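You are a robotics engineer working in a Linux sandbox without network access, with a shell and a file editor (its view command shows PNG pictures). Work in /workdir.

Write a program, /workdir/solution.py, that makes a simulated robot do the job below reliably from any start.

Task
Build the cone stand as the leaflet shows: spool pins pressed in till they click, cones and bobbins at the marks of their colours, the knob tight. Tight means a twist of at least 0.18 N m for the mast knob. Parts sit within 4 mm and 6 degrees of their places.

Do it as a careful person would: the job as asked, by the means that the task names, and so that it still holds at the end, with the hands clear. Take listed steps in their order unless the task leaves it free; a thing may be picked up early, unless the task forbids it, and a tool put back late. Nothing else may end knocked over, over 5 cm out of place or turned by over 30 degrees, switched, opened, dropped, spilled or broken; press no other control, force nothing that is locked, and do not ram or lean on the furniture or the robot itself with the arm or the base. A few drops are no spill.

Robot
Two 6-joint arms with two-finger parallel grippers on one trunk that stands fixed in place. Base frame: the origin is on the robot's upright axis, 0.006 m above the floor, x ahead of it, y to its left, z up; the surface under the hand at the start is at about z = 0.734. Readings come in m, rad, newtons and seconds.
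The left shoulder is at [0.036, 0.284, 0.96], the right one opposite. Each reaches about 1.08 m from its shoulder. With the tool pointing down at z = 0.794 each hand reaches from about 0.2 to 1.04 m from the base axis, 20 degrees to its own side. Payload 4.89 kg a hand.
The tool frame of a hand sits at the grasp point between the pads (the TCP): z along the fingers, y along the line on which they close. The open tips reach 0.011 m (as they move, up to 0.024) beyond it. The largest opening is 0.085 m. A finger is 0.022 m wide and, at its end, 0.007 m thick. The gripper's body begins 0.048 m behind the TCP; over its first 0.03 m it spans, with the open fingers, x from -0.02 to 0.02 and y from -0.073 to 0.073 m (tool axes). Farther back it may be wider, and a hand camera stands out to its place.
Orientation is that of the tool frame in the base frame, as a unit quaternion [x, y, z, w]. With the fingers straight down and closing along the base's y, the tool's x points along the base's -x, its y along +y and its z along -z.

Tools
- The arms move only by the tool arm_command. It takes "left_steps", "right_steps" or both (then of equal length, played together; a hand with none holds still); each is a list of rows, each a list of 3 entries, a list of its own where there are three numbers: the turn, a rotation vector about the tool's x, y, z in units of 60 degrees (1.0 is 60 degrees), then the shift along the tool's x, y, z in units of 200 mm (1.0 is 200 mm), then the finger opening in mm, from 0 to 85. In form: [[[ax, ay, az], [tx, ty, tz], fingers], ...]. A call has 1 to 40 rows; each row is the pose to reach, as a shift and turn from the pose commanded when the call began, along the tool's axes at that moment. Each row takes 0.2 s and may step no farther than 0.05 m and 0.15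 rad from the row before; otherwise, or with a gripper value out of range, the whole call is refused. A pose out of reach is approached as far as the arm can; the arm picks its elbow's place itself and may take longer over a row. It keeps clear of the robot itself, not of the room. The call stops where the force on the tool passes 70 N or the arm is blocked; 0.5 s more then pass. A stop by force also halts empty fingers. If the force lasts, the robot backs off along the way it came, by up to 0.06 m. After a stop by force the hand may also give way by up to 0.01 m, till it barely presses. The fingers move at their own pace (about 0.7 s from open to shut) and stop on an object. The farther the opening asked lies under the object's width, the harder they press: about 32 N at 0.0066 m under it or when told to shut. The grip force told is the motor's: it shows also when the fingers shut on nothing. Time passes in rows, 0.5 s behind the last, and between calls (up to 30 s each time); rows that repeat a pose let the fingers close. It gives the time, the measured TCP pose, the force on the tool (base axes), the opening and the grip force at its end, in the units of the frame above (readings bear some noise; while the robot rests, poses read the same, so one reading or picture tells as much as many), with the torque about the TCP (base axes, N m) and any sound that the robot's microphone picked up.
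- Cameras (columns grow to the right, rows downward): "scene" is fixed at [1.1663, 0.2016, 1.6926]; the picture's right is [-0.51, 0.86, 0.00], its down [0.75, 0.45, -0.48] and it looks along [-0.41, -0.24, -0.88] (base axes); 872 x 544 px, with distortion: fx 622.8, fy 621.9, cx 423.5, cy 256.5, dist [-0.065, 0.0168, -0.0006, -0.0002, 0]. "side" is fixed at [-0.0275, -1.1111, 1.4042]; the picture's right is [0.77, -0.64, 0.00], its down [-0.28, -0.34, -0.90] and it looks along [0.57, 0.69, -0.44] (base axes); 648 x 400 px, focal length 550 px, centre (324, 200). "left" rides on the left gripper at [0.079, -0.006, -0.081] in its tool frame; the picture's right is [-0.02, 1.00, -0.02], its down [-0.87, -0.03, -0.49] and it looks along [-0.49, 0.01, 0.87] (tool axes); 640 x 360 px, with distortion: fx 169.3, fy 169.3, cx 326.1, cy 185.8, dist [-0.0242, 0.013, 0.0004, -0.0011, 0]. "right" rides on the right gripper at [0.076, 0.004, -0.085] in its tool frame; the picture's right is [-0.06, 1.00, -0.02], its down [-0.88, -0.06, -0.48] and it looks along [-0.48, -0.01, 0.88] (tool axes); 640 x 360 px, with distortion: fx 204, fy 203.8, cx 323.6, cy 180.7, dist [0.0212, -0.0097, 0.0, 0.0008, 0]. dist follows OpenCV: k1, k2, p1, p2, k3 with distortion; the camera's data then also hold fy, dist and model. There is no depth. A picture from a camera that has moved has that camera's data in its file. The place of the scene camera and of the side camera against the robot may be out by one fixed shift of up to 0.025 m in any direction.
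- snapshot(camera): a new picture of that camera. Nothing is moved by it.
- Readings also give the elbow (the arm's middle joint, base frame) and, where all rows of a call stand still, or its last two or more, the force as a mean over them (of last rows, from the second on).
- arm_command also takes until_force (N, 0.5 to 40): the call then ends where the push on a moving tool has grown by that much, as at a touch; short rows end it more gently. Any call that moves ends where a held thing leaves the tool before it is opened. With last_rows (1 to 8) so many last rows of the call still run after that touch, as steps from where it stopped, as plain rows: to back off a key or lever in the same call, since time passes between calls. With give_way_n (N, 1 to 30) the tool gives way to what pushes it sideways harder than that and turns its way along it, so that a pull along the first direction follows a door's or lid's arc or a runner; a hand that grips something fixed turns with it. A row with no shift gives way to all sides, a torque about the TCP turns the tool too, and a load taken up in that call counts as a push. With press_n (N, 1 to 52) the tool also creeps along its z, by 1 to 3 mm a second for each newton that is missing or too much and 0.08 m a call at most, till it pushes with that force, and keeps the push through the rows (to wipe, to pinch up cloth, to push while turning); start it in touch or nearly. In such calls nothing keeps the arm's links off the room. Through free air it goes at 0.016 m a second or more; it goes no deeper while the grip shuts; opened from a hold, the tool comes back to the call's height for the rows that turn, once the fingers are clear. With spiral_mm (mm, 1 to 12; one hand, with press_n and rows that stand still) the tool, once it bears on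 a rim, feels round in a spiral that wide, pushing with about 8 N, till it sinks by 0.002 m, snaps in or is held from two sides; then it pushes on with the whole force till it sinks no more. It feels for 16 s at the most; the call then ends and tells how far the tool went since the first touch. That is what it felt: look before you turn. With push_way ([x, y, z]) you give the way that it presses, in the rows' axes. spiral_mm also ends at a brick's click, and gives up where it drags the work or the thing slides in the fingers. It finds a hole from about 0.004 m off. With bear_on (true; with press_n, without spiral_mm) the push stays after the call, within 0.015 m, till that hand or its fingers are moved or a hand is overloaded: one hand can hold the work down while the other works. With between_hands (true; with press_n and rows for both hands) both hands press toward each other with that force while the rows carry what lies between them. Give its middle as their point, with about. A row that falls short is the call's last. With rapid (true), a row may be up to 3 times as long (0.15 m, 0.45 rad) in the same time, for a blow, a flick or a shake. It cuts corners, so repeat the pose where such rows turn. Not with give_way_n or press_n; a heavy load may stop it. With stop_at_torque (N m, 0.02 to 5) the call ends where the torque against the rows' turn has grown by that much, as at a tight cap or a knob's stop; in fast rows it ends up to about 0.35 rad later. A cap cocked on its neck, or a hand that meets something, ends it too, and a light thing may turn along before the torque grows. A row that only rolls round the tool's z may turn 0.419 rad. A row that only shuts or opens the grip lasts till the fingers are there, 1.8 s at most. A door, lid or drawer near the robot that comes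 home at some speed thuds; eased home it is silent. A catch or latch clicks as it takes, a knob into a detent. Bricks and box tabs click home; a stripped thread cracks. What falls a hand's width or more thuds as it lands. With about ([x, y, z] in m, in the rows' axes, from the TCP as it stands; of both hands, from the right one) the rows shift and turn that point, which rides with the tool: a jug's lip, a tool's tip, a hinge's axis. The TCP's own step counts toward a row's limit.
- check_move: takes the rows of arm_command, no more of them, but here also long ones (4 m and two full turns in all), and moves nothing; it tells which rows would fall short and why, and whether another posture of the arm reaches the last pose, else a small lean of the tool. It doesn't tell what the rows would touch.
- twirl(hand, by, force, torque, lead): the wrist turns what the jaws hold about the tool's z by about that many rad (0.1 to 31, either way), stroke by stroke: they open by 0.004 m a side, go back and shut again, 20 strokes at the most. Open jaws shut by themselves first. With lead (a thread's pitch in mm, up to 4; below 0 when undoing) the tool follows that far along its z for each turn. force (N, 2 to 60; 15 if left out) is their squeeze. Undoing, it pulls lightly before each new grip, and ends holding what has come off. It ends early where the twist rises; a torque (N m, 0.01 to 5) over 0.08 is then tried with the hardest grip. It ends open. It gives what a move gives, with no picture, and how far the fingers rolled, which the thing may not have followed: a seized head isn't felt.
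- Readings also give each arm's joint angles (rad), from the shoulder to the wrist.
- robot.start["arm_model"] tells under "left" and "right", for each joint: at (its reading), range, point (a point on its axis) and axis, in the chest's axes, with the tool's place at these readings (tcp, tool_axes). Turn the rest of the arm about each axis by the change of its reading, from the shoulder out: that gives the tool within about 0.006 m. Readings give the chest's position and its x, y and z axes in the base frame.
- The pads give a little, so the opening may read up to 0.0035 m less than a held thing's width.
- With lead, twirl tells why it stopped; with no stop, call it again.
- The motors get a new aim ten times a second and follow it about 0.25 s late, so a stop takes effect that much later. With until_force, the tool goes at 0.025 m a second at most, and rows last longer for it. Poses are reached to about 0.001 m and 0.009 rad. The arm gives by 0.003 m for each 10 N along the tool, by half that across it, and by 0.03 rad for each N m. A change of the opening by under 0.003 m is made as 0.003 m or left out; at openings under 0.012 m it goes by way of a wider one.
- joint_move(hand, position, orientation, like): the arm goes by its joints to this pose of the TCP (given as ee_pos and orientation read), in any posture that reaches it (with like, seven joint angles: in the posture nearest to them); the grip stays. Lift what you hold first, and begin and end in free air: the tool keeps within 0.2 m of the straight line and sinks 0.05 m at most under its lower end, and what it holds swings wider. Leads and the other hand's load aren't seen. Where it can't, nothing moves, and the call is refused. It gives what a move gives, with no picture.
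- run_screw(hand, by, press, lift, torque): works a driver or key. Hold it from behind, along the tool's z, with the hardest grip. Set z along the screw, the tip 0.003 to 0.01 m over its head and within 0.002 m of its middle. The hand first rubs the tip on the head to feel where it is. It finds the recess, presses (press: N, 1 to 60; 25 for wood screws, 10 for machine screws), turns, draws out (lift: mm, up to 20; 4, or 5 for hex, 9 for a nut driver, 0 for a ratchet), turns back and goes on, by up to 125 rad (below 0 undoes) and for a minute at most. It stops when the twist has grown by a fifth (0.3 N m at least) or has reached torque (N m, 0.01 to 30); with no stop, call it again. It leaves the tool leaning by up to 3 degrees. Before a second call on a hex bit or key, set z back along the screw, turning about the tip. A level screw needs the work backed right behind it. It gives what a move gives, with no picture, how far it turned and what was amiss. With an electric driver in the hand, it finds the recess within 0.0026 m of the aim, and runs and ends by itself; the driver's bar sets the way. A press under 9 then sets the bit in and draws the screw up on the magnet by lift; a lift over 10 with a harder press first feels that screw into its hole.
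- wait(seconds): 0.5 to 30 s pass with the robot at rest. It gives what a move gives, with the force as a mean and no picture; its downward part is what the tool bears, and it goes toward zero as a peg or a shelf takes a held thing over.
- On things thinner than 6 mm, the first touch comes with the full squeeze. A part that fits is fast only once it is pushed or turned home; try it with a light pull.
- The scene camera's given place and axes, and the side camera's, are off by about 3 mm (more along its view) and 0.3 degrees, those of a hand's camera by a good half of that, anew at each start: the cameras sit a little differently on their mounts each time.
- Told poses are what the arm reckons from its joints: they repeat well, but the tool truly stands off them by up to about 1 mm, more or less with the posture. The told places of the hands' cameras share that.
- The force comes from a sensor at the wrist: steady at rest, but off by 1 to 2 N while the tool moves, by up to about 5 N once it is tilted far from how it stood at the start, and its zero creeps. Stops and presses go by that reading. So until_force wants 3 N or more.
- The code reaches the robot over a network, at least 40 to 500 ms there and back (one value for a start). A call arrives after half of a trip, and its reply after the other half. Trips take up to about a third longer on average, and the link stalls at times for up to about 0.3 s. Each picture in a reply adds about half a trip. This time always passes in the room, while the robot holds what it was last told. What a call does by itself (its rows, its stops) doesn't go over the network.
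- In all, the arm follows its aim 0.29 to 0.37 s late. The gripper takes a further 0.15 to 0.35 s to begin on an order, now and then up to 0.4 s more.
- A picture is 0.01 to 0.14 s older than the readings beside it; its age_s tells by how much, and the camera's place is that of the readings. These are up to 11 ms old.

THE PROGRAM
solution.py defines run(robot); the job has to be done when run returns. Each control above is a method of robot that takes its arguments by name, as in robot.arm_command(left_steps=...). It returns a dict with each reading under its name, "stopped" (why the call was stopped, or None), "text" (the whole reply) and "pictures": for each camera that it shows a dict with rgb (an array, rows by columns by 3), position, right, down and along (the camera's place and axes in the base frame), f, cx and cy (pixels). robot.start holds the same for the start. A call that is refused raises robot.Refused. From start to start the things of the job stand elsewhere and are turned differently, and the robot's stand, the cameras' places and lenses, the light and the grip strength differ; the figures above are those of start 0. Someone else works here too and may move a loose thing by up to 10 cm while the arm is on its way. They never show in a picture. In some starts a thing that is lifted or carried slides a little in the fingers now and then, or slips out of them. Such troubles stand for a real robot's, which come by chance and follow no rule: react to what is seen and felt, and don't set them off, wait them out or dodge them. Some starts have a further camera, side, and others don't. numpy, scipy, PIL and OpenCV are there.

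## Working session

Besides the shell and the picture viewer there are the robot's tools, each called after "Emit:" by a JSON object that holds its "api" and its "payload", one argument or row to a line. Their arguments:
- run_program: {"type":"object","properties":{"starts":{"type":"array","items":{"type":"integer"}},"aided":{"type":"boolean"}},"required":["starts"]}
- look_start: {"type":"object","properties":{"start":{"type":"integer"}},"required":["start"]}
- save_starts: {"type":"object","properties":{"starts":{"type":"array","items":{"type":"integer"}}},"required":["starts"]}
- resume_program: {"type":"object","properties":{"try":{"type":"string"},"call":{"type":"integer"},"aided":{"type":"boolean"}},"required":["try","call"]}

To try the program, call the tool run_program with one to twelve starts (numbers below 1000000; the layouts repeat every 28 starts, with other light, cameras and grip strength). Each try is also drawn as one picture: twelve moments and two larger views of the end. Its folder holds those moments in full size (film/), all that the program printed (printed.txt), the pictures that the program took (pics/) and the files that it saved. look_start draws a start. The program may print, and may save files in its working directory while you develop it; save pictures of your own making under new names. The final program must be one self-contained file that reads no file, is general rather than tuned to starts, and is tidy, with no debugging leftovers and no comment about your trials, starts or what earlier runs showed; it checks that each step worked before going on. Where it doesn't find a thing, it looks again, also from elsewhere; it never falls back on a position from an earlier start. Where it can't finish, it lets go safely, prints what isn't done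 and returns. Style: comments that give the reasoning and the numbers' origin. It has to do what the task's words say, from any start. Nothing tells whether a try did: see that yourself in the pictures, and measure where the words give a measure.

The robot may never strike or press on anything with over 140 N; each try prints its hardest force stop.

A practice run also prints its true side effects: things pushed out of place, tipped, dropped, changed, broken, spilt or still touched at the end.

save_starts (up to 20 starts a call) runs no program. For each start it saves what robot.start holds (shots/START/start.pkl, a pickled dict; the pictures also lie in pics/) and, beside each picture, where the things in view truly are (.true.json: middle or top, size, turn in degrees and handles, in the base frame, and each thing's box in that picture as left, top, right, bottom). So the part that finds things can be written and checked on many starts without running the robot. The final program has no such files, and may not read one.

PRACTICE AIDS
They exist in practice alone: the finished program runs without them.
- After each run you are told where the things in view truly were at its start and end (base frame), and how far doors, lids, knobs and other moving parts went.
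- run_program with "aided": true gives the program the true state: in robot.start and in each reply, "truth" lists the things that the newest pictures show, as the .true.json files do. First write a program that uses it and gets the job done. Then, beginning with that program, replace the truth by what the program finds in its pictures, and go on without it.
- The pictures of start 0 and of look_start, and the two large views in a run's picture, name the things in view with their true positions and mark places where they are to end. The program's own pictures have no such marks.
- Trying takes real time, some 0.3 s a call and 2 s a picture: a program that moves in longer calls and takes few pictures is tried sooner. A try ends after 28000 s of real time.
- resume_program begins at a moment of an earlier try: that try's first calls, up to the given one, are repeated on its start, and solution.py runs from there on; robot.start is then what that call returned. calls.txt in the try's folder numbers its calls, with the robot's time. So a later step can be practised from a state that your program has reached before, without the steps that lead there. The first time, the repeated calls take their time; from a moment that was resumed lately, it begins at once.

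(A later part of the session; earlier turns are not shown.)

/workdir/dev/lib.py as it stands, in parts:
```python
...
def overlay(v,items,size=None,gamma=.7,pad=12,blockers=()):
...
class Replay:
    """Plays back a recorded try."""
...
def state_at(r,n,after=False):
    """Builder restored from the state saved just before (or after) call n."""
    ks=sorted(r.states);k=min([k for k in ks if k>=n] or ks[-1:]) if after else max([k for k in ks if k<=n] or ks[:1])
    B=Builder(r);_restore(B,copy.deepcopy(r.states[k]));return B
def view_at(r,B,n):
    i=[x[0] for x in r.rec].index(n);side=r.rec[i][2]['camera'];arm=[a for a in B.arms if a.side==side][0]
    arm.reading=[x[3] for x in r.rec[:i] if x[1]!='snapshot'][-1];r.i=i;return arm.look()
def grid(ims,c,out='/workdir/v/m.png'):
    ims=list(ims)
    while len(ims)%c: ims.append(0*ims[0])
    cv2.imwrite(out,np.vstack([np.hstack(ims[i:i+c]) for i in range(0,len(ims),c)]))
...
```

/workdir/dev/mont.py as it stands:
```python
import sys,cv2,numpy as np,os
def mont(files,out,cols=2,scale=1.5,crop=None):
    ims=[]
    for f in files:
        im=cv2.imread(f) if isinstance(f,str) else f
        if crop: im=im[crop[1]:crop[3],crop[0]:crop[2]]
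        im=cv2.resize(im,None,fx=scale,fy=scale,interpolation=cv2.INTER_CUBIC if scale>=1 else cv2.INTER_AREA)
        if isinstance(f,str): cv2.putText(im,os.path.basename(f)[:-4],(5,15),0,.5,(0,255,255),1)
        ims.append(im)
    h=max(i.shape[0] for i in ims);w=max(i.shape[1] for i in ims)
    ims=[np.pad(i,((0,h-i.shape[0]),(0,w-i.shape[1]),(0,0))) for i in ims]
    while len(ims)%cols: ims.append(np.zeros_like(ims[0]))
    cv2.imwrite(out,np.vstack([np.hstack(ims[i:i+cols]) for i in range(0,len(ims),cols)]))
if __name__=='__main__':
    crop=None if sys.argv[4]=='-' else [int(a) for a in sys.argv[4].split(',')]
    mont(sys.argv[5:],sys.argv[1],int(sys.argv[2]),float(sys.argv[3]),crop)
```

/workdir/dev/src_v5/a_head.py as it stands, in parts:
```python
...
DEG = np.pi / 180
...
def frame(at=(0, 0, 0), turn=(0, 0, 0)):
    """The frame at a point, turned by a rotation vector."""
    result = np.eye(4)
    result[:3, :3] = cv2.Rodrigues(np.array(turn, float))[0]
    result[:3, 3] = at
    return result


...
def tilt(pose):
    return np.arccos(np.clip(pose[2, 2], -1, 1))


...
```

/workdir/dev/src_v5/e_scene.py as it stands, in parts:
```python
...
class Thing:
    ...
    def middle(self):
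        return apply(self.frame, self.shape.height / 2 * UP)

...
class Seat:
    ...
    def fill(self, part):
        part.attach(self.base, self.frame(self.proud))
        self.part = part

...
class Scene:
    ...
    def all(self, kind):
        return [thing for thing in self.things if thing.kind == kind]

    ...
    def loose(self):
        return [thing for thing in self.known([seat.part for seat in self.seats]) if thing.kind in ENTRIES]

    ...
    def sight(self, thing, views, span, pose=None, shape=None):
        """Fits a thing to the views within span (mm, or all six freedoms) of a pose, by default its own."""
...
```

```bash
cd /workdir; dev/sec 017_start130 300 400 170 XXX | cut -c1-170 | head -130
```

```text
[310 816s] things pin [-0. -0.6 0.1] tilt 177;
[310 816s] MOVE right pin cost 1.5 yaw -1 lean -0 grip [ 0. 0. 71.] -> foot [833. -85. 755.]
[313 846s] cmd {'until_force': 7} - z 0.8283 F [-1.0, -0.9, 1.1] Tz 0.0 w 0.0218
[315 850s] cmd {} - pop z 0.8831 F [-0.7, -0.6, 0.4] Tz 0.01 w 0.0086
[315 850s] picked w 8.6 of 8.1 merit 0.57 ERR [ 0.7 -0.8 -53.9] tilt 179
[317 853s] grip [ 0.05 0.06 -0. ] s0.38 sh0.43 [ 0.81 0.06 -0. ] s0.39 sh0.45 ERR [ 1.1 -1. 0.1] tilt 178
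[318 858s] cmd {'until_force': 5} l changed by as much as was asked; the comman z 0.8445 F [-0.6, -0.7, 1.3] Tz 0.01 w 0.0086
[319 859s] SOUND [-0. 0. 0.8]
[320 864s] cmd {'until_force': 5} l changed by as much as was asked; the comman z 0.8328 F [-0.4, -0.6, 1.4] Tz 0.02 w 0.0086
[320 864s] THREAD pin calls 1 gap 4.9
[321 868s] cmd {'until_force': 24} - snap z 0.8202 F [-0.9, -0.3, 14.5] Tz 0.0 w 0.0086
[325 872s] confirm pin m0.45 sh0.82 [ 0.19 -0.43 2.94] t0.1 ERR [ 0.1 -0.9 -0.2] tilt 180
[325 872s] MOVE right holder cost 0.0 yaw -15 lean 0 grip [ 0. 0. 32.] -> pin [ 832. -166. 772.]
[329 885s] cmd {'until_force': 7} - z 0.7735 F [-0.6, -0.7, 0.8] Tz 0.02 w 0.048
[331 889s] picked w 35.1 of 34.8 merit 0.82 ERR [ 0.6 -2. -51.4] tilt 0
[333 893s] grip [ 0.02 -0.16 0. ] s0.52 sh0.70 [ 0.06 -0.16 0. ] s0.52 sh0.70 ERR [ 0.8 -0.5 -0.4] tilt 0
[334 900s] cmd {'until_force': 5} l changed by as much as was asked; the comman z 0.8046 F [-0.7, -0.8, 1.6] Tz 0.0 w 0.0351
[334 900s] THREAD holder calls 1 gap -0.0
[337 903s] confirm holder m0.80 sh0.89 [ 0.27 -0.64 2.12] t0.1 ERR [ 0. -0.9 -0.3] tilt 0
[337 903s] MOVE right holder cost 0.0 yaw -15 lean 0 grip [ 0. 0. 32.] -> pin [ 831. -247. 772.]
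[340 914s] cmd {'until_force': 7} - z 0.7739 F [-0.6, -0.8, 1.2] Tz 0.01 w 0.048
[342 917s] picked w 34.3 of 34.8 merit 0.88 ERR [ 1.2 -0.9 -50.5] tilt 0
[344 920s] grip [ 0.27 -0.05 0. ] s0.47 sh0.68 [ 1. -0.09 0. ] s0.51 sh0.68 ERR [ 1.1 -1. 0.4] tilt 0
[345 928s] cmd {'until_force': 5} l changed by as much as was asked; the comman z 0.8053 F [-1.0, -0.5, 1.5] Tz 0.0 w 0.0343
[345 928s] THREAD holder calls 1 gap 0.2
[348 931s] SETBACK the holder is not to be seen in its seat
[371 975s] things holder [-0. -0.7 -0.3] tilt 0;
[371 975s] MOVE right holder cost 0.0 yaw 15 lean 0 grip [ 0. 0. 32.] -> pin [ 831. -247. 772.]
[374 1008s] cmd {'until_force': 7} - z 0.773 F [-1.1, -0.8, 0.5] Tz 0.0 w 0.0484
[376 1011s] picked w 33.9 of 34.8 merit 0.88 ERR [ 1.4 -1.3 -51.5] tilt 1
[378 1015s] grip [0.13 0.3 0. ] s0.50 sh0.67 [0.36 0.21 0. ] s0.49 sh0.67 ERR [ 1.1 -0.8 -0.2] tilt 0
[379 1019s] cmd {'until_force': 5} l changed by as much as was asked; the comman z 0.8409 F [-0.7, -0.6, 1.9] Tz 0.01 w 0.0339
[380 1021s] cmd {'until_force': 5} l changed by as much as was asked; the comman z 0.8407 F [-0.9, -0.7, 1.5] Tz 0.0 w 0.0339
[381 1024s] cmd {'until_force': 5} l changed by as much as was asked; the comman z 0.8407 F [-1.2, -0.5, 1.8] Tz 0.01 w 0.0339
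[382 1026s] cmd {'until_force': 5} l changed by as much as was asked; the comman z 0.8408 F [-0.8, -0.6, 2.0] Tz 0.01 w 0.0339
[383 1028s] cmd {'until_force': 5} l changed by as much as was asked; the comman z 0.8405 F [-1.0, -0.6, 1.5] Tz 0.0 w 0.0339
[384 1030s] cmd {'until_force': 5} l changed by as much as was asked; the comman z 0.8408 F [-0.8, -0.9, 1.6] Tz 0.01 w 0.0339
[385 1032s] cmd {'until_force': 5} l changed by as much as was asked; the comman z 0.8405 F [-0.7, -0.9, 1.9] Tz 0.01 w 0.0339
[386 1035s] cmd {'until_force': 5} l changed by as much as was asked; the comman z 0.8404 F [-1.2, -0.5, 1.8] Tz 0.0 w 0.0339
[387 1037s] cmd {'until_force': 5} l changed by as much as was asked; the comman z 0.8405 F [-1.0, -0.7, 2.1] Tz 0.02 w 0.0339
[388 1039s] cmd {'until_force': 5} l changed by as much as was asked; the comman z 0.8407 F [-0.5, -0.5, 1.2] Tz -0.01 w 0.0339
[389 1041s] cmd {'until_force': 5} l changed by as much as was asked; the comman z 0.8407 F [-0.8, -0.5, 1.5] Tz 0.01 w 0.0339
[390 1044s] cmd {'until_force': 5} l changed by as much as was asked; the comman z 0.8405 F [-0.7, -0.8, 2.1] Tz 0.02 w 0.0339
[391 1046s] cmd {'until_force': 5} l changed by as much as was asked; the comman z 0.8405 F [-0.5, -0.5, 0.6] Tz 0.01 w 0.0339
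[392 1048s] cmd {'until_force': 5} l changed by as much as was asked; the comman z 0.8407 F [-1.1, -0.6, 1.8] Tz 0.02 w 0.0339
[393 1050s] cmd {'until_force': 5} l changed by as much as was asked; the comman z 0.8406 F [-1.1, -0.5, 2.2] Tz 0.0 w 0.0339
[394 1053s] cmd {'until_force': 5} l changed by as much as was asked; the comman z 0.8406 F [-0.6, -0.5, 1.9] Tz 0.02 w 0.0339
[395 1055s] cmd {'until_force': 5} l changed by as much as was asked; the comman z 0.8406 F [-1.0, -0.7, 1.4] Tz 0.0 w 0.0339
[396 1058s] cmd {'until_force': 5} l changed by as much as was asked; the comman z 0.8406 F [-0.5, -0.5, 1.5] Tz 0.03 w 0.0339
[397 1060s] cmd {'until_force': 5} l changed by as much as was asked; the comman z 0.8405 F [-0.8, -0.6, 2.2] Tz 0.01 w 0.0339
[398 1062s] cmd {'until_force': 5} l changed by as much as was asked; the comman z 0.8405 F [-0.9, -0.5, 2.0] Tz 0.02 w 0.0339
[399 1064s] cmd {'until_force': 5} l changed by as much as was asked; the comman z 0.8405 F [-0.8, -0.4, 1.5] Tz -0.01 w 0.0339
[400 1067s] cmd {'until_force': 5} l changed by as much as was asked; the comman z 0.8404 F [-0.8, -0.7, 1.4] Tz 0.0 w 0.0339
```

```bash
cd /workdir; cat dev/lib.py; cat dev/wrap.py
```

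```text
import sys,glob,pickle,time
sys.path.insert(0,'/workdir/dev')
for _f in sorted(glob.glob('/workdir/dev/src/*.py')): exec(compile(open(_f).read(),_f,'exec'))
from mont import mont
np.set_printoptions(precision=2,suppress=True,linewidth=170)
def rawview(p,side=None):
    C=np.eye(4);C[:3,:3]=Rotation.from_matrix(np.array([p['right'],p['down'],p['along']]).T).as_matrix();C[:3,3]=np.array(p['position'])*1e3
    return View(p,C,side)
def overlay(v,items,size=None,gamma=.7,pad=12,blockers=()):
    U=[Trace(sh,lambda x,vv:T,np.zeros(1),v,blockers).pixels for sh,T in items]
    im=(255*(v.rgb[:,:,::-1]/255)**gamma).astype(np.uint8);A=np.vstack(U) if U else np.zeros((0,2))
    if size and len(A): lo=A.min(0)-pad;hi=A.max(0)+pad;k=min(np.array(size)/(hi-lo));lo=(lo+hi)/2-np.array(size)/2/k
    else: lo=np.zeros(2);k=size[0]/v.size[0] if size else 1;size=size or tuple(v.size)
    im=cv2.warpAffine(im,np.array([[k,0,-k*lo[0]],[0,k,-k*lo[1]]]),tuple(int(a) for a in size),flags=cv2.INTER_CUBIC)
    for u in (A-lo)*k:
        x,y=int(round(u[0])),int(round(u[1]))
        if k>1.5: cv2.circle(im,(x,y),1,(0,255,255),-1)
        elif 0<=x<size[0] and 0<=y<size[1]: im[y,x]=(0,0,255)
    return im
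def old(s,tags=('survey',)):
    P=pickle.load(open(f'/workdir/runs/006_start{s}/pics.pkl','rb'));V=[];T=[]
    for tag,cam,p,o,tr in P:
        if tag in tags and cam!='scene':
            V.append(View(p,told_camera(p),cam,[x.moved(told_tool(o,cam)) for x in finger_solids(o[cam+'_gripper_width']*1e3)]))
        if tag=='survey':
            for t in tr:
                if not any(u['name']==t['name'] and norm(np.array(u['centre'])-t['centre'])<.003 for u in T): T.append(t)
    return V,T
NAMES=dict(foot='foot',bar='bar',pin='pin',holder='holder',cone='thread cone',mast='mast',bobbin='bobbin')
def terr(t,T):
    d=[norm(t.middle[:2]-1e3*np.array(u['centre'][:2])) for u in T if NAMES.get(t.kind,'?') in u['name']]
    return min(d) if d else -1
def report(S,V,T):
    out=[]
    for t in S.things:
        if t.lost: out.append(f'{t}:LOST');continue
        b=S.blockers(t);sc=fit(t.shape,lambda x,v:nudged(t.frame,x),(.01,.01),V,b,0).score if len(t.shape.lines) else 0
        out.append('%s %d/%d:%.0f'%(t.kind[:3],sc*100,100*likeness(t.shape,t.frame,t.colour,V,b),terr(t,T)))
    return ' '.join(out).replace('/100','').replace(':-1','')
import os,re
class Done(BaseException): pass
class Replay:
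    """Plays back a recorded try."""
    class Refused(Exception): pass
    def __init__(s,d):
        s.d=d=glob.glob(f'/workdir/runs/{d}')[0];R=pickle.load(open(d+'/rec.pkl','rb'));s.start=R['start'];s.rec=R['rec'];s.states=R['states'];s.i=0
        files=[f for f in sorted(glob.glob(d+'/pics/*.png'),key=lambda f:int(os.path.basename(f).split('_')[0])) if not os.path.basename(f).startswith('000')]
        s.files=dict(zip([r[0] for r in s.rec if r[1]=='snapshot'],files))
    def reply(s,i):
        n,name,kw,o=s.rec[i]
        if name=='snapshot':
            o={**o,'pictures':{c:{**p,'rgb':cv2.imread(s.files[n])[:,:,::-1].copy()} for c,p in o['pictures'].items()}}
        return o
    def __getattr__(s,name):
        def call(**kw):
            if s.i>=len(s.rec): raise Done()
            if name=='snapshot':
                while s.i<len(s.rec) and s.rec[s.i][1]!=name: s.i+=1
                if s.i>=len(s.rec): raise Done()
            elif s.rec[s.i][1]=='snapshot':
                j=s.i
                while s.rec[j][1]=='snapshot': j-=1
                return s.reply(j)
            s.i+=1;return s.reply(s.i-1)
        return call
_w=open('/workdir/dev/wrap.py').read();exec(_w[_w.index('def _state'):_w.index('_STATES = {}')])
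def state_at(r,n,after=False):
    """Builder restored from the state saved just before (or after) call n."""
    ks=sorted(r.states);k=min([k for k in ks if k>=n] or ks[-1:]) if after else max([k for k in ks if k<=n] or ks[:1])
    B=Builder(r);_restore(B,copy.deepcopy(r.states[k]));return B
def view_at(r,B,n):
    i=[x[0] for x in r.rec].index(n);side=r.rec[i][2]['camera'];arm=[a for a in B.arms if a.side==side][0]
    arm.reading=[x[3] for x in r.rec[:i] if x[1]!='snapshot'][-1];r.i=i;return arm.look()
def grid(ims,c,out='/workdir/v/m.png'):
    ims=list(ims)
    while len(ims)%c: ims.append(0*ims[0])
    cv2.imwrite(out,np.vstack([np.hstack(ims[i:i+c]) for i in range(0,len(ims),c)]))
def first_truth(r,upto=30):
    T=[]
    for n,name,kw,o in r.rec[:upto]:
        for t in o.get('truth') or []:
            if not any(u['name']==t['name'] and norm(np.array(u['centre'])-t['centre'])<.003 for u in T): T.append(t)
    return T
def drop_cases(pattern):
    """(run, call of the slip, kind, truth or None, extra overview calls, close calls)"""
    out=[]
    for d in sorted(glob.glob('/workdir/runs/'+pattern)):
        d=os.path.basename(d);L=open(f'/workdir/runs/{d}/log.txt').read();r=Replay(d)
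        for m in re.finditer(r'\[(\d+) \d+s\] SETBACK the (.*) slipped.*\n(.*)',L):
            n=int(m[1]);kind=m[2].split()[-1];ns=[k for k in r.files if k>n];extra=ns[:12] if 'EXTRA' in m[3] else [];close=ns[len(extra):len(extra)+3]
            k=max(k for k in r.states if k<n);sel=lambda i:[u for u in r.rec[i][3].get('truth') or [] if NAMES.get(kind,'?') in u['name']]
            new=[u for u in sel(close[0]-1) if all(norm(np.array(u['centre'])-w['centre'])>.0015 for w in sel(k-1))] if close else []
            later=[u for u in sel(close[-1]-1)] if new else []
            drift=min(norm(np.array(u['centre'])-new[0]['centre']) for u in later)*1e3 if new else 0
            out.append(dict(run=d,n=n,name=m[2],kind=kind,truth=new[0] if new else None,extra=extra,close=close,state=k,drift=drift))
    return out
def drop_scene(c):
    """Builder as it was right after the slip."""
    r=Replay(c['run']);B=state_at(r,c['state']);S=B.scene;kw,o=r.rec[c['n']-1][2:];sd='left' if 'left_steps' in kw else 'right'
    g=[x[3] for x in r.rec[c['state']:c['n']] if x[1]!='snapshot' and x[3][sd+'_grasp_force']>10][0]
    part=min([t for t in S.loose() if str(t)==c['name']],key=lambda t:norm(t.middle[:2]-1e3*np.array(g[sd+'_ee_pos'][:2])))
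    part.former=part.frame
    part.attach(None,told_tool(o,sd)@inv(told_tool(g,sd))@part.frame);part.airborne=part.lost=True
    S.earlier_views=[view_at(r,B,n) for n in sorted(r.files)[:12]]
    return r,B,part


# ======== development wrapper (not part of the final program)
import pickle, time, os, traceback, resource
np.set_printoptions(precision=2, suppress=True, linewidth=200)
_LOG = None; _N = [0]; _REC = []; _T = [0.0]; _TRUTH = [[]]
def _log(*a):
    if _LOG: print('[%d %.0fs]' % (_N[0], _T[0]), *a, file=_LOG, flush=True)
class _Robot:
    def __init__(s, r): s.r = r; s.start = r.start; s.Refused = r.Refused
    def __getattr__(s, name):
        def call(**kw):
            _N[0] += 1; o = getattr(s.r, name)(**kw); _T[0] = o.get('time_s', _T[0]); _TRUTH[0] = o.get('truth') or _TRUTH[0]
            _REC.append((_N[0], name, kw, {**o, 'pictures': {c: {k: v for k, v in p.items() if k != 'rgb'} for c, p in o['pictures'].items()}}))
            opt = {k: v for k, v in kw.items() if 'steps' not in k}
            if name != 'snapshot' and (opt or o['stopped'] or o.get('heard')):
                sd = 'left' if 'left_steps' in kw else 'right'
                _log('  cmd', opt, (o['stopped'] or '-')[-110:][:45], o.get('heard') or '', 'z', o[sd + '_ee_pos'][2], 'F', o[sd + '_force'], 'Tz', o[sd + '_torque'][2], 'w', o[sd + '_gripper_width'])
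            return o
        return call
_NAMES = dict(foot='foot', bar='bar', pin='pin', holder='holder', cone='thread cone', mast='mast', bobbin='bobbin', knob='knob')
def _terr(t, pose=None):
    m = apply(t.frame if pose is None else pose, t.shape.height / 2 * UP)
    d = [(m - 1e3 * np.array(u['centre']), u['tilt']) for u in _TRUTH[0] if _NAMES.get(t.kind, '?') in u['name']]
    if not d: return ''
    e, tl = min(d, key=lambda e: norm(e[0])); return 'ERR %s tilt %s' % (e.round(1), tl)
def _hook(cls, name, after=None, before=None):
    f = getattr(cls, name)
    def g(*a, **k):
        c = before(*a, **k) if before else None
        r = f(*a, **k)
        if after: after(r, c, *a, **k)
        return r
    setattr(cls, name, staticmethod(g) if isinstance(vars(cls).get(name), staticmethod) else g)
_fit = fit; _FITS = []
def fit(*a, **k):
    m = _fit(*a, **k); _FITS.append(m); del _FITS[:-6]; return m
_SEEN = []
def _ms(m): return '%s s%.2f sh%.2f' % (m.values, m.score, m.share)
_hook(Scene, 'sight', lambda r, c, s, t, *a, **k: _SEEN.append((t, r, None if t.local is None else r.frame[:3, 3] - t.frame[:3, 3])))
def _clear(*a, **k): _SEEN.clear()
_hook(Scene, 'refresh', lambda r, c, s, v: _log('  refresh', *['%s %d/%d/%.1f' % (t.kind[:3], 100 * x.merit, 100 * x.share, norm(d)) for t, x, d in _SEEN if x.share > .2], 'foot', _terr(s.foot), *['MISSED %s' % t for t in s.things if t.lost and t.local is not None]), _clear)
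def _all(r, c, s, *a, **k): _log('things', *['%s %s;' % (t, 'LOST' if t.lost else _terr(t)[4:] or t.frame[:3, 3].round()) for t in s.things if c is None or t in c], 'cpu %.0f' % time.process_time())
_hook(Scene, 'find_lost', _all, lambda s, *a, **k: [t for t in s.things if t.lost])
def _cal(r, c, s, arms, v):
    _log('CAL table %.1f scale %.4f' % (s.table, s.scale), *[(a.camera_error[:3, 3], 1e3 * Rotation.from_matrix(a.camera_error[:3, :3]).as_rotvec(), a.pad_error[:3, 3]) for a in arms]); _all(r, None, s)
_hook(Scene, 'calibrate', _cal)
def _state(b):
    T = b.scene.things; ix = lambda t: T.index(t) if t in T else None
    return dict(scene={k: v for k, v in vars(b.scene).items() if k not in ('things', 'foot', 'seats', 'earlier_views')},
        b={k: v for k, v in vars(b).items() if k not in ('arms', 'scene', 'planner', 'move')}, ground=b.planner.ground,
        things=[{**vars(t), 'parent': ix(t.parent), 'shape': shapes_of(t.kind, b.scene.scale).index(t.shape)} for t in T],
        seats=[{**vars(s), 'base': ix(s.base), 'part': ix(s.part)} for s in b.scene.seats],
        arms=[dict(pad_error=a.pad_error, camera_error=a.camera_error, opening=a.opening, reading={**a.reading, 'pictures': {}}) for a in b.arms])
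def _restore(b, d):
    vars(b.scene).update(d['scene']); b.scene.failures = np.pad(b.scene.failures, ((0, 0), (0, 6 - b.scene.failures.shape[1]))); vars(b).update(d['b']); T = b.scene.things = [Thing.__new__(Thing) for _ in d['things']]; b.scene.foot = T[0]; g = lambda i: None if i is None else T[i]
    for t, e in zip(T, d['things']): vars(t).update({'alarms': 0, 'airborne': False, **e}, parent=g(e['parent']), shape=shapes_of(e['kind'], b.scene.scale)[e['shape']])
    b.scene.seats = [Seat.__new__(Seat) for _ in d['seats']]
    for s, e in zip(b.scene.seats, d['seats']): vars(s).update(e, base=g(e['base']), part=g(e['part']))
    for a, e in zip(b.arms, d['arms']): vars(a).update(e)
    b.planner = Planner.__new__(Planner); vars(b.planner).update(scene=b.scene, arms=b.arms, ground=d.get('ground'))
_STATES = {}
_B = [None]
_hook(Builder, '__init__', lambda r, c, b, *a: _B.__setitem__(0, b))
def _keep(*a, **k):
    if not any(arm.held for arm in _B[0].arms): _STATES[_N[0]] = copy.deepcopy(_state(_B[0]))
def _mv(m, *a):
    if m: _log('MOVE %s %s cost %.1f yaw %.0f lean %.0f grip %s -> %s %s cpu %.0f' % (m.arm.side, m.part, m.cost, m.pose[3] / DEG, m.pose[4] / DEG, m.grip.frame[:3, 3].round(), m.seat.base, m.seat.frame()[:3, 3].round(), time.process_time()))
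_hook(Planner, 'choose', _mv, _keep)
_hook(Planner, 'foot_move', _mv, _keep)
_hook(Builder, 'tighten', lambda r, *a: _log('TIGHT', r), _keep)
_hook(Builder, 'pick', lambda r, c, b, m: _log('  picked w %.1f of %.1f merit %.2f' % (m.arm.width, m.grip.width, _SEEN[-1][1].merit), _terr(m.part, _SEEN[-1][1].frame)))
_hook(Builder, 'check_grip', lambda r, c, b, a, v: _log('  grip', *map(_ms, _FITS[-2:]), _terr(a.held)))
_hook(Builder, 'thread_in', lambda r, c, a, s, aim: _log('  THREAD %s calls %d gap %.1f' % (s.kind, _N[0] - c, a.pose[2] - aim(0)[2])), lambda *a: _N[0])
_hook(Builder, 'sound_pin', lambda r, c, a, rim: _log('  SOUND', (a.held.local - c)[:3, 3]), lambda a, rim: a.held.local.copy())
_hook(Builder, 'press_pin', lambda r, c, b, s: _log('  THUMB ok'), lambda b, s: _log('  THUMB', _terr(s.part)))
_TW = []
_hook(Twister, 'gauge', lambda r, c, t: _log('GAUGE', t.arm.side, t.stroke[0], t.stroke[-1], t.idle(np.linspace(t.first, t.last, 6))))
_hook(Twister, 'twist', lambda r, c, t: _TW.append(('o' if t.arm.opening else '') + '%d' % round(100 * r)))
_hook(Twister, 'turn', lambda r, c, t: _TW.append('(%.1f)|' % (t.first - t.arm.pose[3])))
_hook(Twister, 'run_down', lambda r, c, t: (_log('TWISTS', *_TW), _TW.clear()))
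_hook(Builder, 'confirm', lambda r, c, b, s, v: _log('  confirm', s.part, *['m%.2f sh%.2f %s t%.1f' % (x.merit, x.share, d, tilt(x.frame) / DEG) for t, x, d in _SEEN], _terr(s.part)), _clear)
_init = Setback.__init__
Setback.__init__ = lambda s, *a: (_init(s, *a), _log('SETBACK', *a))[0]
_run = run
def run(robot):
    global _LOG
    _LOG = open('log.txt', 'w'); t0 = time.time(); _log(os.getcwd(), os.cpu_count(), os.path.exists('/workdir/dev'))
    try: _run(_Robot(robot))
    except Exception: print(traceback.format_exc()[-900:]); _log(traceback.format_exc())
    finally:
        _log('END cpu %.0f real %.0f rss %d' % (time.process_time(), time.time() - t0, resource.getrusage(0).ru_maxrss / 1e3))
        pickle.dump(dict(start=robot.start, rec=_REC, states=_STATES), open('rec.pkl', 'wb'))
```

```bash
cd /workdir; export OMP_NUM_THREADS=1; dev/sec 017_start130 325 700 150 | grep -v -e grip\ \\[.*s0 | head -60; cat > /tmp/a.py <<'E'
exec(open('/workdir/dev/lib.py').read())
r=Replay('017_start130');B=state_at(r,337);S=B.scene
seat=[s for s in S.seats if s.kind=='holder' and abs(s.frame()[1,3]+247)<5][0]
v=view_at(r,B,348)
g=r.rec[340][3]
part=min([t for t in S.loose() if t.kind=='holder'],key=lambda t:norm(t.middle[:2]-1e3*np.array(g['right_ee_pos'][:2])))
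print(part.frame[:3,3])
seat.fill(part)
seen=S.sight(part,[v],(0.4,0.4,3,0.01,0.005,0.005))
print(seen.merit,seen.share,(seen.frame-seat.frame())[:3,3],tilt(seen.frame)/DEG)
grid([overlay(v,[(part.shape,part.frame)],(640,400)),overlay(v,[(part.shape,seen.frame)],(640,400))],2)
B2=state_at(r,371)
for t in B2.scene.all('holder'): print(t.frame[:3,3],t.parent)
E
python /tmp/a.py
```

```text
[325 872s] confirm pin m0.45 sh0.82 [ 0.19 -0.43 2.94] t0.1 ERR [ 0.1 -0.9 -0.2] tilt 180
[325 872s] MOVE right holder cost 0.0 yaw -15 lean 0 grip [ 0. 0. 32.] -> pin [ 832. -166. 772.]
[331 889s] picked w 35.1 of 34.8 merit 0.82 ERR [ 0.6 -2. -51.4] tilt 0
[334 900s] THREAD holder calls 1 gap -0.0
[337 903s] confirm holder m0.80 sh0.89 [ 0.27 -0.64 2.12] t0.1 ERR [ 0. -0.9 -0.3] tilt 0
[337 903s] MOVE right holder cost 0.0 yaw -15 lean 0 grip [ 0. 0. 32.] -> pin [ 831. -247. 772.]
[342 917s] picked w 34.3 of 34.8 merit 0.88 ERR [ 1.2 -0.9 -50.5] tilt 0
[345 928s] THREAD holder calls 1 gap 0.2
[348 931s] SETBACK the holder is not to be seen in its seat
[371 975s] things holder [-0. -0.7 -0.3] tilt 0;
[371 975s] MOVE right holder cost 0.0 yaw 15 lean 0 grip [ 0. 0. 32.] -> pin [ 831. -247. 772.]
[376 1011s] picked w 33.9 of 34.8 merit 0.88 ERR [ 1.4 -1.3 -51.5] tilt 1
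[424 1125s] SETBACK the holder does not get home; it ends 36 mm above its seat
[472 1236s] SETBACK the holder does not get home; it ends 35 mm above its seat
[475 1243s] THREAD holder calls 1 gap -1.4
[477 1246s] MOVE right holder cost 0.0 yaw -15 lean 0 grip [ 0. 0. 32.] -> pin [ 831. -247. 772.]
[482 1257s] picked w 33.5 of 34.8 merit 0.84 ERR [ 0.1 -0.8 -51.4] tilt 0
[530 1369s] SETBACK the holder does not get home; it ends 36 mm above its seat
[578 1480s] SETBACK the holder does not get home; it ends 35 mm above its seat
[581 1488s] THREAD holder calls 1 gap -1.6
[583 1490s] GIVEUP holder
[583 1490s] MOVE right holder cost 0.3 yaw -1 lean 0 grip [ 0. 0. 32.] -> pin [ 831. -247. 772.]
[588 1502s] picked w 35.1 of 34.8 merit 0.84 ERR [ 0.1 0.2 -51.3] tilt 0
[591 1512s] THREAD holder calls 1 gap 0.1
[594 1515s] confirm holder m0.83 sh0.91 [ 0.23 -0.58 1.06] t0.0 ERR [-0.1 -0.8 -0.3] tilt 0
[594 1515s] MOVE right holder cost 1.1 yaw -150 lean -24 grip [ 5. 0. 39.] -> pin [833. -85. 772.]
[600 1531s] picked w 32.8 of 33.7 merit 0.80 ERR [ 0.4 -0.5 -46.4] tilt 0
[603 1543s] THREAD holder calls 1 gap 0.2
[606 1546s] confirm holder m0.89 sh0.92 [ 0.12 -0.41 1.71] t0.2 ERR [ 1.1 0.1 -0.3] tilt 0
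[606 1546s] MOVE left red cone cost 0.1 yaw -15 lean 6 grip [-1. 0. 87.] -> pin [834. -4. 776.]
[613 1568s] picked w 48.0 of 47.5 merit 0.97 ERR [ 0.6 -0.2 -63.8] tilt 0
[614 1570s] DROP red cone row 4 9 [789. 45. 141.6]
[617 1575s] SETBACK the red cone slipped out of the fingers
[640 1616s] things red cone [-0.1 -0.9 0.5] tilt 94;
[640 1616s] MOVE left red cone cost 5.7 yaw -86 lean 0 grip [-11. 0. 68.] -> None [ 634. -210. 771.]
[646 1663s] picked w 50.3 of 49.0 merit 0.74 ERR [ 0.7 0.2 -67.5] tilt 94
[649 1670s] THREAD cone calls 1 gap -0.1
[651 1674s] MOVE right red cone cost 1.3 yaw 90 lean -48 grip [-8. 0. 95.] -> pin [834. -4. 776.]
[658 1695s] picked w 47.6 of 46.0 merit 0.69 ERR [ 0.4 0.4 -75.5] tilt 94
[663 1711s] SETBACK the red cone does not get home; it ends -10 mm above its seat
[667 1722s] SETBACK the red cone does not get home; it ends -10 mm above its seat
[670 1729s] THREAD cone calls 1 gap 1.2
[672 1732s] MOVE left red cone cost 0.1 yaw -15 lean 6 grip [-1. 0. 87.] -> pin [834. -4. 776.]
[679 1754s] picked w 48.4 of 47.5 merit 0.98 ERR [ 0.3 -0.2 -63.8] tilt 0
[683 1767s] SETBACK the red cone does not get home; it ends -10 mm above its seat
[687 1778s] SETBACK the red cone does not get home; it ends -10 mm above its seat
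[690 1785s] THREAD cone calls 1 gap -0.0
[692 1788s] MOVE left red cone cost 0.1 yaw -15 lean 6 grip [-1. 0. 87.] -> pin [834. -4. 776.]
[697 1800s] picked w 48.4 of 47.5 merit 0.98 ERR [ 0.2 -0.5 -63.8] tilt 1
[ 745.89 -504.76  740.38]
0.5159794804244701 0.8983050847457628 [-0.27 -0.66  8.9 ] 0.082218189950735
[ 832.99 -251.7   771.51] None
[ 659.78 -182.31  740.37] None
[ 832.02 -165.85  771.52] pin
[1025.44 -384.86  740.4 ] None<string>:46: DeprecationWarning: Pickle, copy, and deepcopy support will be removed from itertools in Python 3.14.
```

View /workdir/v/m.png

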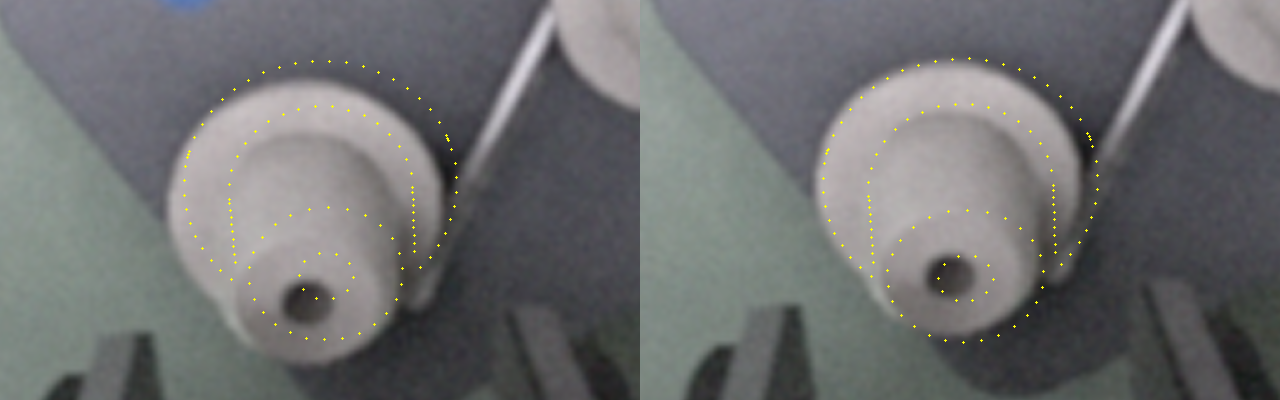

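```bash
cd /workdir; dev/sec 017_start130 60 326 170 XXX | grep -v -e grip\ \\[.*s0 | cut -c1-170 | head -90; tail -30 runs/017_start130/printed.txt
```

```text
[60 160s] SETBACK the purple bobbin slipped out of the fingers
[83 204s] things purple bobbin [ 0.8 -0.5 -0.4] tilt 0;
[83 204s] MOVE right purple bobbin cost 0.0 yaw -0 lean 0 grip [ 0. 0. 26.] -> foot [ 778. -206. 755.]
[86 218s] cmd {'until_force': 7} - z 0.7673 F [-0.5, -0.1, 0.2] Tz 0.0 w 0.0363
[88 221s] picked w 21.5 of 21.4 merit 0.97 ERR [ 0.8 -0.7 -34.4] tilt 0
[91 230s] cmd {'until_force': 5} l changed by as much as was asked; the comman z 0.782 F [0.1, -0.3, 0.6] Tz 0.0 w 0.0215
[91 230s] THREAD bobbin calls 1 gap 0.2
[94 232s] confirm purple bobbin m0.74 sh0.89 [ 0.05 -0.7 0.54] t0.1 ERR [0.5 0.4 0.1] tilt 0
[94 232s] MOVE left pink bobbin cost 0.0 yaw -30 lean 0 grip [ 0. 0. 26.] -> foot [780. -44. 755.]
[99 248s] cmd {'until_force': 7} - z 0.767 F [0.3, 0.1, 0.2] Tz 0.01 w 0.0363
[101 251s] picked w 21.5 of 21.4 merit 0.96 ERR [ -0.1 -0.2 -34.4] tilt 0
[104 258s] cmd {'until_force': 5} l changed by as much as was asked; the comman z 0.7975 F [-0.4, 0.9, 0.5] Tz 0.01 w 0.0215
[105 263s] cmd {'until_force': 5} l changed by as much as was asked; the comman z 0.7815 F [-0.3, 0.5, 1.2] Tz 0.01 w 0.0215
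[105 263s] THREAD bobbin calls 2 gap 0.1
[108 266s] confirm pink bobbin m0.82 sh0.56 [-0.01 0.32 -0.85] t0.1 ERR [ 0.7 -0.7 0.1] tilt 0
[108 266s] MOVE right pin cost 0.1 yaw -99 lean 0 grip [ 0. 0. 71.] -> foot [ 832. -166. 755.]
[114 286s] cmd {'until_force': 7} - z 0.8171 F [-0.4, -0.3, 0.4] Tz -0.01 w 0.0215
[116 290s] picked w 8.6 of 8.1 merit 0.96 ERR [ -7.5 -47. -5.6] tilt 0
[120 301s] cmd {'until_force': 5} l changed by as much as was asked; the comman z 0.8429 F [-0.6, -0.3, 1.3] Tz 0.0 w 0.0086
[121 302s] SOUND [0. 0. 0.14]
[122 306s] cmd {'until_force': 5} l changed by as much as was asked; the comman z 0.8356 F [0.3, -0.4, -1.8] Tz 0.01 w 0.0086
[122 306s] THREAD pin calls 1 gap 9.3
[123 310s] cmd {'until_force': 24} - snap z 0.8202 F [-1.7, -0.2, 16.6] Tz -0.01 w 0.0086
[127 315s] confirm pin m0.46 sh0.83 [ 0.19 -0.26 3.11] t0.1 ERR [ 0. -0.9 -0.2] tilt 1
[127 315s] MOVE right pin cost 0.1 yaw -99 lean 0 grip [ 0. 0. 71.] -> foot [834. -4. 755.]
[130 327s] cmd {'until_force': 7} - z 0.8171 F [-0.3, -0.5, 0.7] Tz 0.01 w 0.0218
[132 330s] picked w 8.6 of 8.1 merit 0.89 ERR [ -7.2 -46.9 -60.6] tilt 0
[136 341s] cmd {'until_force': 5} l changed by as much as was asked; the comman z 0.8431 F [-0.3, -0.5, 0.7] Tz -0.01 w 0.0086
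[137 342s] SOUND [-0. 0. 0.11]
[138 347s] cmd {'until_force': 5} l changed by as much as was asked; the comman z 0.8313 F [0.0, -0.2, 0.4] Tz 0.0 w 0.0086
[138 347s] THREAD pin calls 1 gap 4.8
[139 350s] cmd {'until_force': 24} - snap z 0.8196 F [-0.3, -0.3, 16.2] Tz 0.01 w 0.0086
[143 355s] confirm pin m0.56 sh0.84 [0.06 0.19 4.06] t0.2 ERR [ 0.2 -1. -0.2] tilt 1
[143 355s] MOVE right pin cost 0.1 yaw -9 lean 6 grip [-1. 0. 72.] -> foot [ 831. -247. 755.]
[146 364s] cmd {'until_force': 7} - z 0.8185 F [-0.5, -0.4, 0.7] Tz 0.04 w 0.0218
[148 367s] picked w 8.2 of 8.1 merit 0.88 ERR [-13.3 -88.1 -60.6] tilt 0
[149 369s] DROP pin row 3 10 [ 882. -287. 99.6]
[152 373s] SETBACK the pin slipped out of the fingers
[176 419s] things pin [ 2. -0.8 -3.5] tilt 90;
[176 419s] MOVE right pin cost 1.6 yaw -36 lean -24 grip [-24. 0. 67.] -> foot [ 831. -247. 755.]
[179 451s] cmd {'until_force': 7} - z 0.7961 F [-0.6, -0.9, 0.4] Tz -0.08 w 0.0222
[181 454s] picked w 8.2 of 8.1 merit 0.63 ERR [ 2.8 -1.6 -33.5] tilt 90
[185 465s] cmd {'until_force': 5} l changed by as much as was asked; the comman z 0.8426 F [-1.4, -0.8, 2.1] Tz -0.02 w 0.0082
[186 466s] SOUND [2.14 0.01 0.94]
[187 469s] cmd {'until_force': 5} l changed by as much as was asked; the comman z 0.8416 F [-1.8, -1.1, 0.8] Tz -0.05 w 0.0082
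[188 473s] cmd {'until_force': 5} l changed by as much as was asked; the comman z 0.8321 F [-1.0, -0.4, 2.7] Tz -0.02 w 0.0082
[188 473s] THREAD pin calls 2 gap 6.1
[189 477s] cmd {'until_force': 24} - snap z 0.8138 F [-0.1, 0.1, 13.1] Tz -0.03 w 0.0086
[193 482s] confirm pin m0.53 sh0.79 [ 0.79 -0.87 3.97] t0.6 ERR [ 0.9 1.2 -1.2] tilt 177
[193 482s] MOVE right pin cost 0.8 yaw -84 lean 24 grip [-6. 0. 73.] -> foot [833. -85. 755.]
[197 493s] cmd {'until_force': 7} - z 0.8197 F [0.4, -0.8, 0.9] Tz -0.01 w 0.0218
[199 497s] picked w 8.6 of 8.1 merit 0.95 ERR [ 102.3 -177.7 -15.6] tilt 177
[200 499s] DROP pin row 7 23 [ 884. -281. 99.6]
[203 504s] SETBACK the pin slipped out of the fingers
[226 548s] things pin [ 21.8 29.8 -36. ] tilt 177;
[226 548s] MOVE right holder cost 0.0 yaw -15 lean 0 grip [ 0. 0. 32.] -> None [ 634. -434. 740.]
[228 582s] MISSED holder
[228 582s] SETBACK the pin is not where it was
[251 627s] things pin [ 20.1 30.8 -36. ] tilt 177; holder [ 0.4 -1. -0.4] tilt 0;
[251 627s] MOVE right holder cost 0.0 yaw -15 lean 0 grip [ 0. 0. 32.] -> None [ 634. -434. 740.]
[253 661s] MISSED holder
[253 661s] SETBACK the holder is not where it was
[277 707s] things holder [ 0.4 -0.9 -0.4] tilt 0;
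[277 707s] MOVE right holder cost 0.0 yaw -15 lean 0 grip [ 0. 0. 32.] -> None [ 634. -434. 740.]
[280 743s] cmd {'until_force': 7} - z 0.7736 F [-0.4, -0.5, 1.1] Tz 0.03 w 0.048
[282 747s] picked w 35.1 of 34.8 merit 0.84 ERR [ 0.8 -1.4 -50.4] tilt 0
[285 754s] cmd {'until_force': 5} l changed by as much as was asked; the comman z 0.7734 F [0.0, -0.8, 1.2] Tz 0.0 w 0.0351
[285 754s] THREAD holder calls 1 gap -0.4
[287 757s] SETBACK no hand can get at the next pin or its place
[310 816s] things pin [-0. -0.6 0.1] tilt 177;
[310 816s] MOVE right pin cost 1.5 yaw -1 lean -0 grip [ 0. 0. 71.] -> foot [833. -85. 755.]
[313 846s] cmd {'until_force': 7} - z 0.8283 F [-1.0, -0.9, 1.1] Tz 0.0 w 0.0218
[315 850s] cmd {} - pop z 0.8831 F [-0.7, -0.6, 0.4] Tz 0.01 w 0.0086
[315 850s] picked w 8.6 of 8.1 merit 0.57 ERR [ 0.7 -0.8 -53.9] tilt 179
[318 858s] cmd {'until_force': 5} l changed by as much as was asked; the comman z 0.8445 F [-0.6, -0.7, 1.3] Tz 0.01 w 0.0086
[319 859s] SOUND [-0. 0. 0.8]
[320 864s] cmd {'until_force': 5} l changed by as much as was asked; the comman z 0.8328 F [-0.4, -0.6, 1.4] Tz 0.02 w 0.0086
[320 864s] THREAD pin calls 1 gap 4.9
[321 868s] cmd {'until_force': 24} - snap z 0.8202 F [-0.9, -0.3, 14.5] Tz 0.0 w 0.0086
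[325 872s] confirm pin m0.45 sh0.82 [ 0.19 -0.43 2.94] t0.1 ERR [ 0.1 -0.9 -0.2] tilt 180
[325 872s] MOVE right holder cost 0.0 yaw -15 lean 0 grip [ 0. 0. 32.] -> pin [ 832. -166. 772.]
GIVEUP holder
GIVEUP red cone
GIVEUP yellow cone
Not done: knob not driven home
```

```bash
cd /workdir; dev/sec 017_start133 200 320 150 XXX | grep -v -e grip\ \\[.*s0 | head -50; echo ......; dev/sec 017_start133 960 1100 150 XXX | grep -v -e grip\ \\[.*s0 | head -50; grep -n -e "passe" -e "70 N" -e blocked runs/017_start133/log.txt | cut -c1-170
```

```text
[201 535s] picked w 7.5 of 7.6 merit 0.40 ERR [ 44.1 -16.9 -0.2] tilt 0
[204 542s] cmd {'until_force': 5} l changed by as much as was asked; the comman z 0.8297 F [-0.1, -0.4, 0.8] Tz 0.0 w 0.0075
[205 543s] SOUND [ 0. 0. -0.08]
[206 547s] cmd {'until_force': 5} l changed by as much as was asked; the comman z 0.8225 F [0.1, 0.4, -2.1] Tz -0.01 w 0.0075
[206 547s] THREAD pin calls 1 gap 8.4
[207 551s] cmd {'until_force': 24} - snap z 0.8083 F [-1.0, -1.4, 14.3] Tz 0.0 w 0.0075
[211 556s] confirm pin m0.55 sh0.87 [ 0.13 -0.06 5.11] t0.1 ERR [46.8 59.8 -0.2] tilt 0
[211 556s] MOVE right holder cost 0.3 yaw 15 lean 12 grip [-3. 0. 34.] -> pin [ 940. -109. 761.]
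[215 568s] cmd {'until_force': 7} - z 0.7657 F [-0.3, -0.3, 0.3] Tz 0.03 w 0.0456
[217 572s] picked w 31.3 of 32.7 merit 0.84 ERR [ 0.7 -0.2 -49.3] tilt 0
[218 575s] DROP holder row 10 14 [ 844. -111. 128.49]
[221 580s] SETBACK the holder slipped out of the fingers
[245 626s] things holder [-0.1 -0.3 1.2] tilt 112;
[245 626s] MOVE left holder cost 6.3 yaw -80 lean 8 grip [-10. 0. 18.] -> None [ 640. -161. 757.]
[250 671s] cmd {'until_force': 7} - z 0.7595 F [-0.2, 0.3, 0.8] Tz -0.01 w 0.0585
[253 676s] SETBACK the fingers shut to 32 mm on the holder, not to 44
[275 717s] things holder [-0.5 0.5 1.1] tilt 112;
[275 717s] MOVE left holder cost 7.8 yaw -80 lean 8 grip [-10. 0. 18.] -> None [ 640. -161. 757.]
[280 761s] cmd {'until_force': 7} - z 0.759 F [-0.5, 0.6, 0.4] Tz -0.01 w 0.0581
[283 767s] SETBACK the fingers shut to 32 mm on the holder, not to 44
[306 808s] things holder [-0.1 -0.3 1.1] tilt 112;
[306 808s] MOVE left holder cost 9.3 yaw -80 lean 8 grip [-10. 0. 18.] -> None [ 640. -161. 757.]
[311 852s] cmd {'until_force': 7} - z 0.7598 F [-0.6, 0.4, 0.6] Tz -0.01 w 0.0585
[314 857s] SETBACK the fingers shut to 32 mm on the holder, not to 44
......
[962 2703s] things mast [0.6 0.1 0.3] tilt 0;
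[962 2703s] MOVE right mast cost 0.2 yaw -22 lean 6 grip [ -0. -1. 147.] -> foot [ 912. -233. 745.]
[965 2742s] cmd {'until_force': 7} - z 0.8785 F [-0.6, -1.8, 0.2] Tz 0.03 w 0.032
[967 2745s] picked w 17.7 of 17.6 merit 0.65 ERR [ 1.4 -0.5 -87.7] tilt 0
[970 2755s] cmd {'until_force': 5} l changed by as much as was asked; the comman z 0.8924 F [-0.5, -1.3, 0.8] Tz 0.02 w 0.0177
[970 2755s] THREAD mast calls 1 gap 0.2
[973 2758s] confirm mast m0.64 sh0.90 [ 0.17 -0.09 0.29] t0.2 ERR [ 0.3 0.1 -0. ] tilt 0
[973 2758s] MOVE left bar cost 2.6 yaw 74 lean 0 grip [ 0. 0. 26.] -> None [840. 48. 732.]
[978 2780s] cmd {'until_force': 7} - z 0.7644 F [-1.0, 0.4, 0.1] Tz -0.03 w 0.0337
[980 2783s] picked w 19.7 of 19.0 merit 0.96 ERR [ -0.1 -1.1 -33.9] tilt 0
[981 2786s] DROP bar row 10 15 [845. 58. 47.49]
[984 2790s] SETBACK the bar slipped out of the fingers
[1007 2832s] things bar [-0.3 0.7 1. ] tilt 0;
[1007 2832s] MOVE right bar cost 0.2 yaw 2 lean 6 grip [-1. 0. 27.] -> mast [ 912. -233. 906.]
[1011 2869s] cmd {'until_force': 7} l changed by as much as was asked; the comman z 0.798 F [-0.9, -1.0, 4.3] Tz 0.0 w 0.0347
[1013 2872s] SETBACK the fingers met something 39 mm short of the bar
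[1038 2918s] things bar [0.1 0.7 0.1] tilt 0;
[1038 2918s] MOVE left bar cost 6.5 yaw 2 lean 32 grip [ 7. 0. -16.] -> None [694. 102. 863.]
[1044 2961s] cmd {'until_force': 7} ol passed its limit at 76 N (the readings are z 0.8133 F [-1.0, 0.6, 3.9] Tz -0.17 w 0.034
[1046 2964s] SETBACK the fingers met something 54 mm short of the bar
[1069 3007s] things bar [-0.4 0.8 0.9] tilt 0;
[1069 3007s] MOVE right bar cost 3.2 yaw 2 lean 6 grip [-1. 0. 27.] -> mast [ 912. -233. 906.]
[1073 3044s] cmd {'until_force': 7} l changed by as much as was asked; the comman z 0.7977 F [-0.3, 0.0, 3.5] Tz -0.01 w 0.0343
[1075 3046s] SETBACK the fingers met something 39 mm short of the bar
[1100 3093s] things bar [-0. 0.5 0.2] tilt 0;
[1100 3093s] MOVE left bar cost 9.5 yaw 2 lean 32 grip [ 7. 0. -16.] -> None [694. 102. 863.]
367:[1044 2961s]   cmd {'until_force': 7} ol passed its limit at 76 N (the readings are  z 0.8133 F [-1.0, 0.6, 3.9] Tz -0.17 w 0.034
377:[1106 3136s]   cmd {'until_force': 7} ol passed its limit at 75 N (the readings are  z 0.8106 F [-1.3, 1.2, 1.2] Tz -0.2 w 0.0343
395:[1151 3253s]   cmd {} ol passed its limit at 70 N (the readings are  z 0.8084 F [-2.4, 3.3, 2.2] Tz 0.02 w 0.0272
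396:[1151 3253s] SETBACK the right arm was stopped: stopped in row 6 (right hand): the force on the tool passed its limit at 70 N (the readings are from after the stop); 
```

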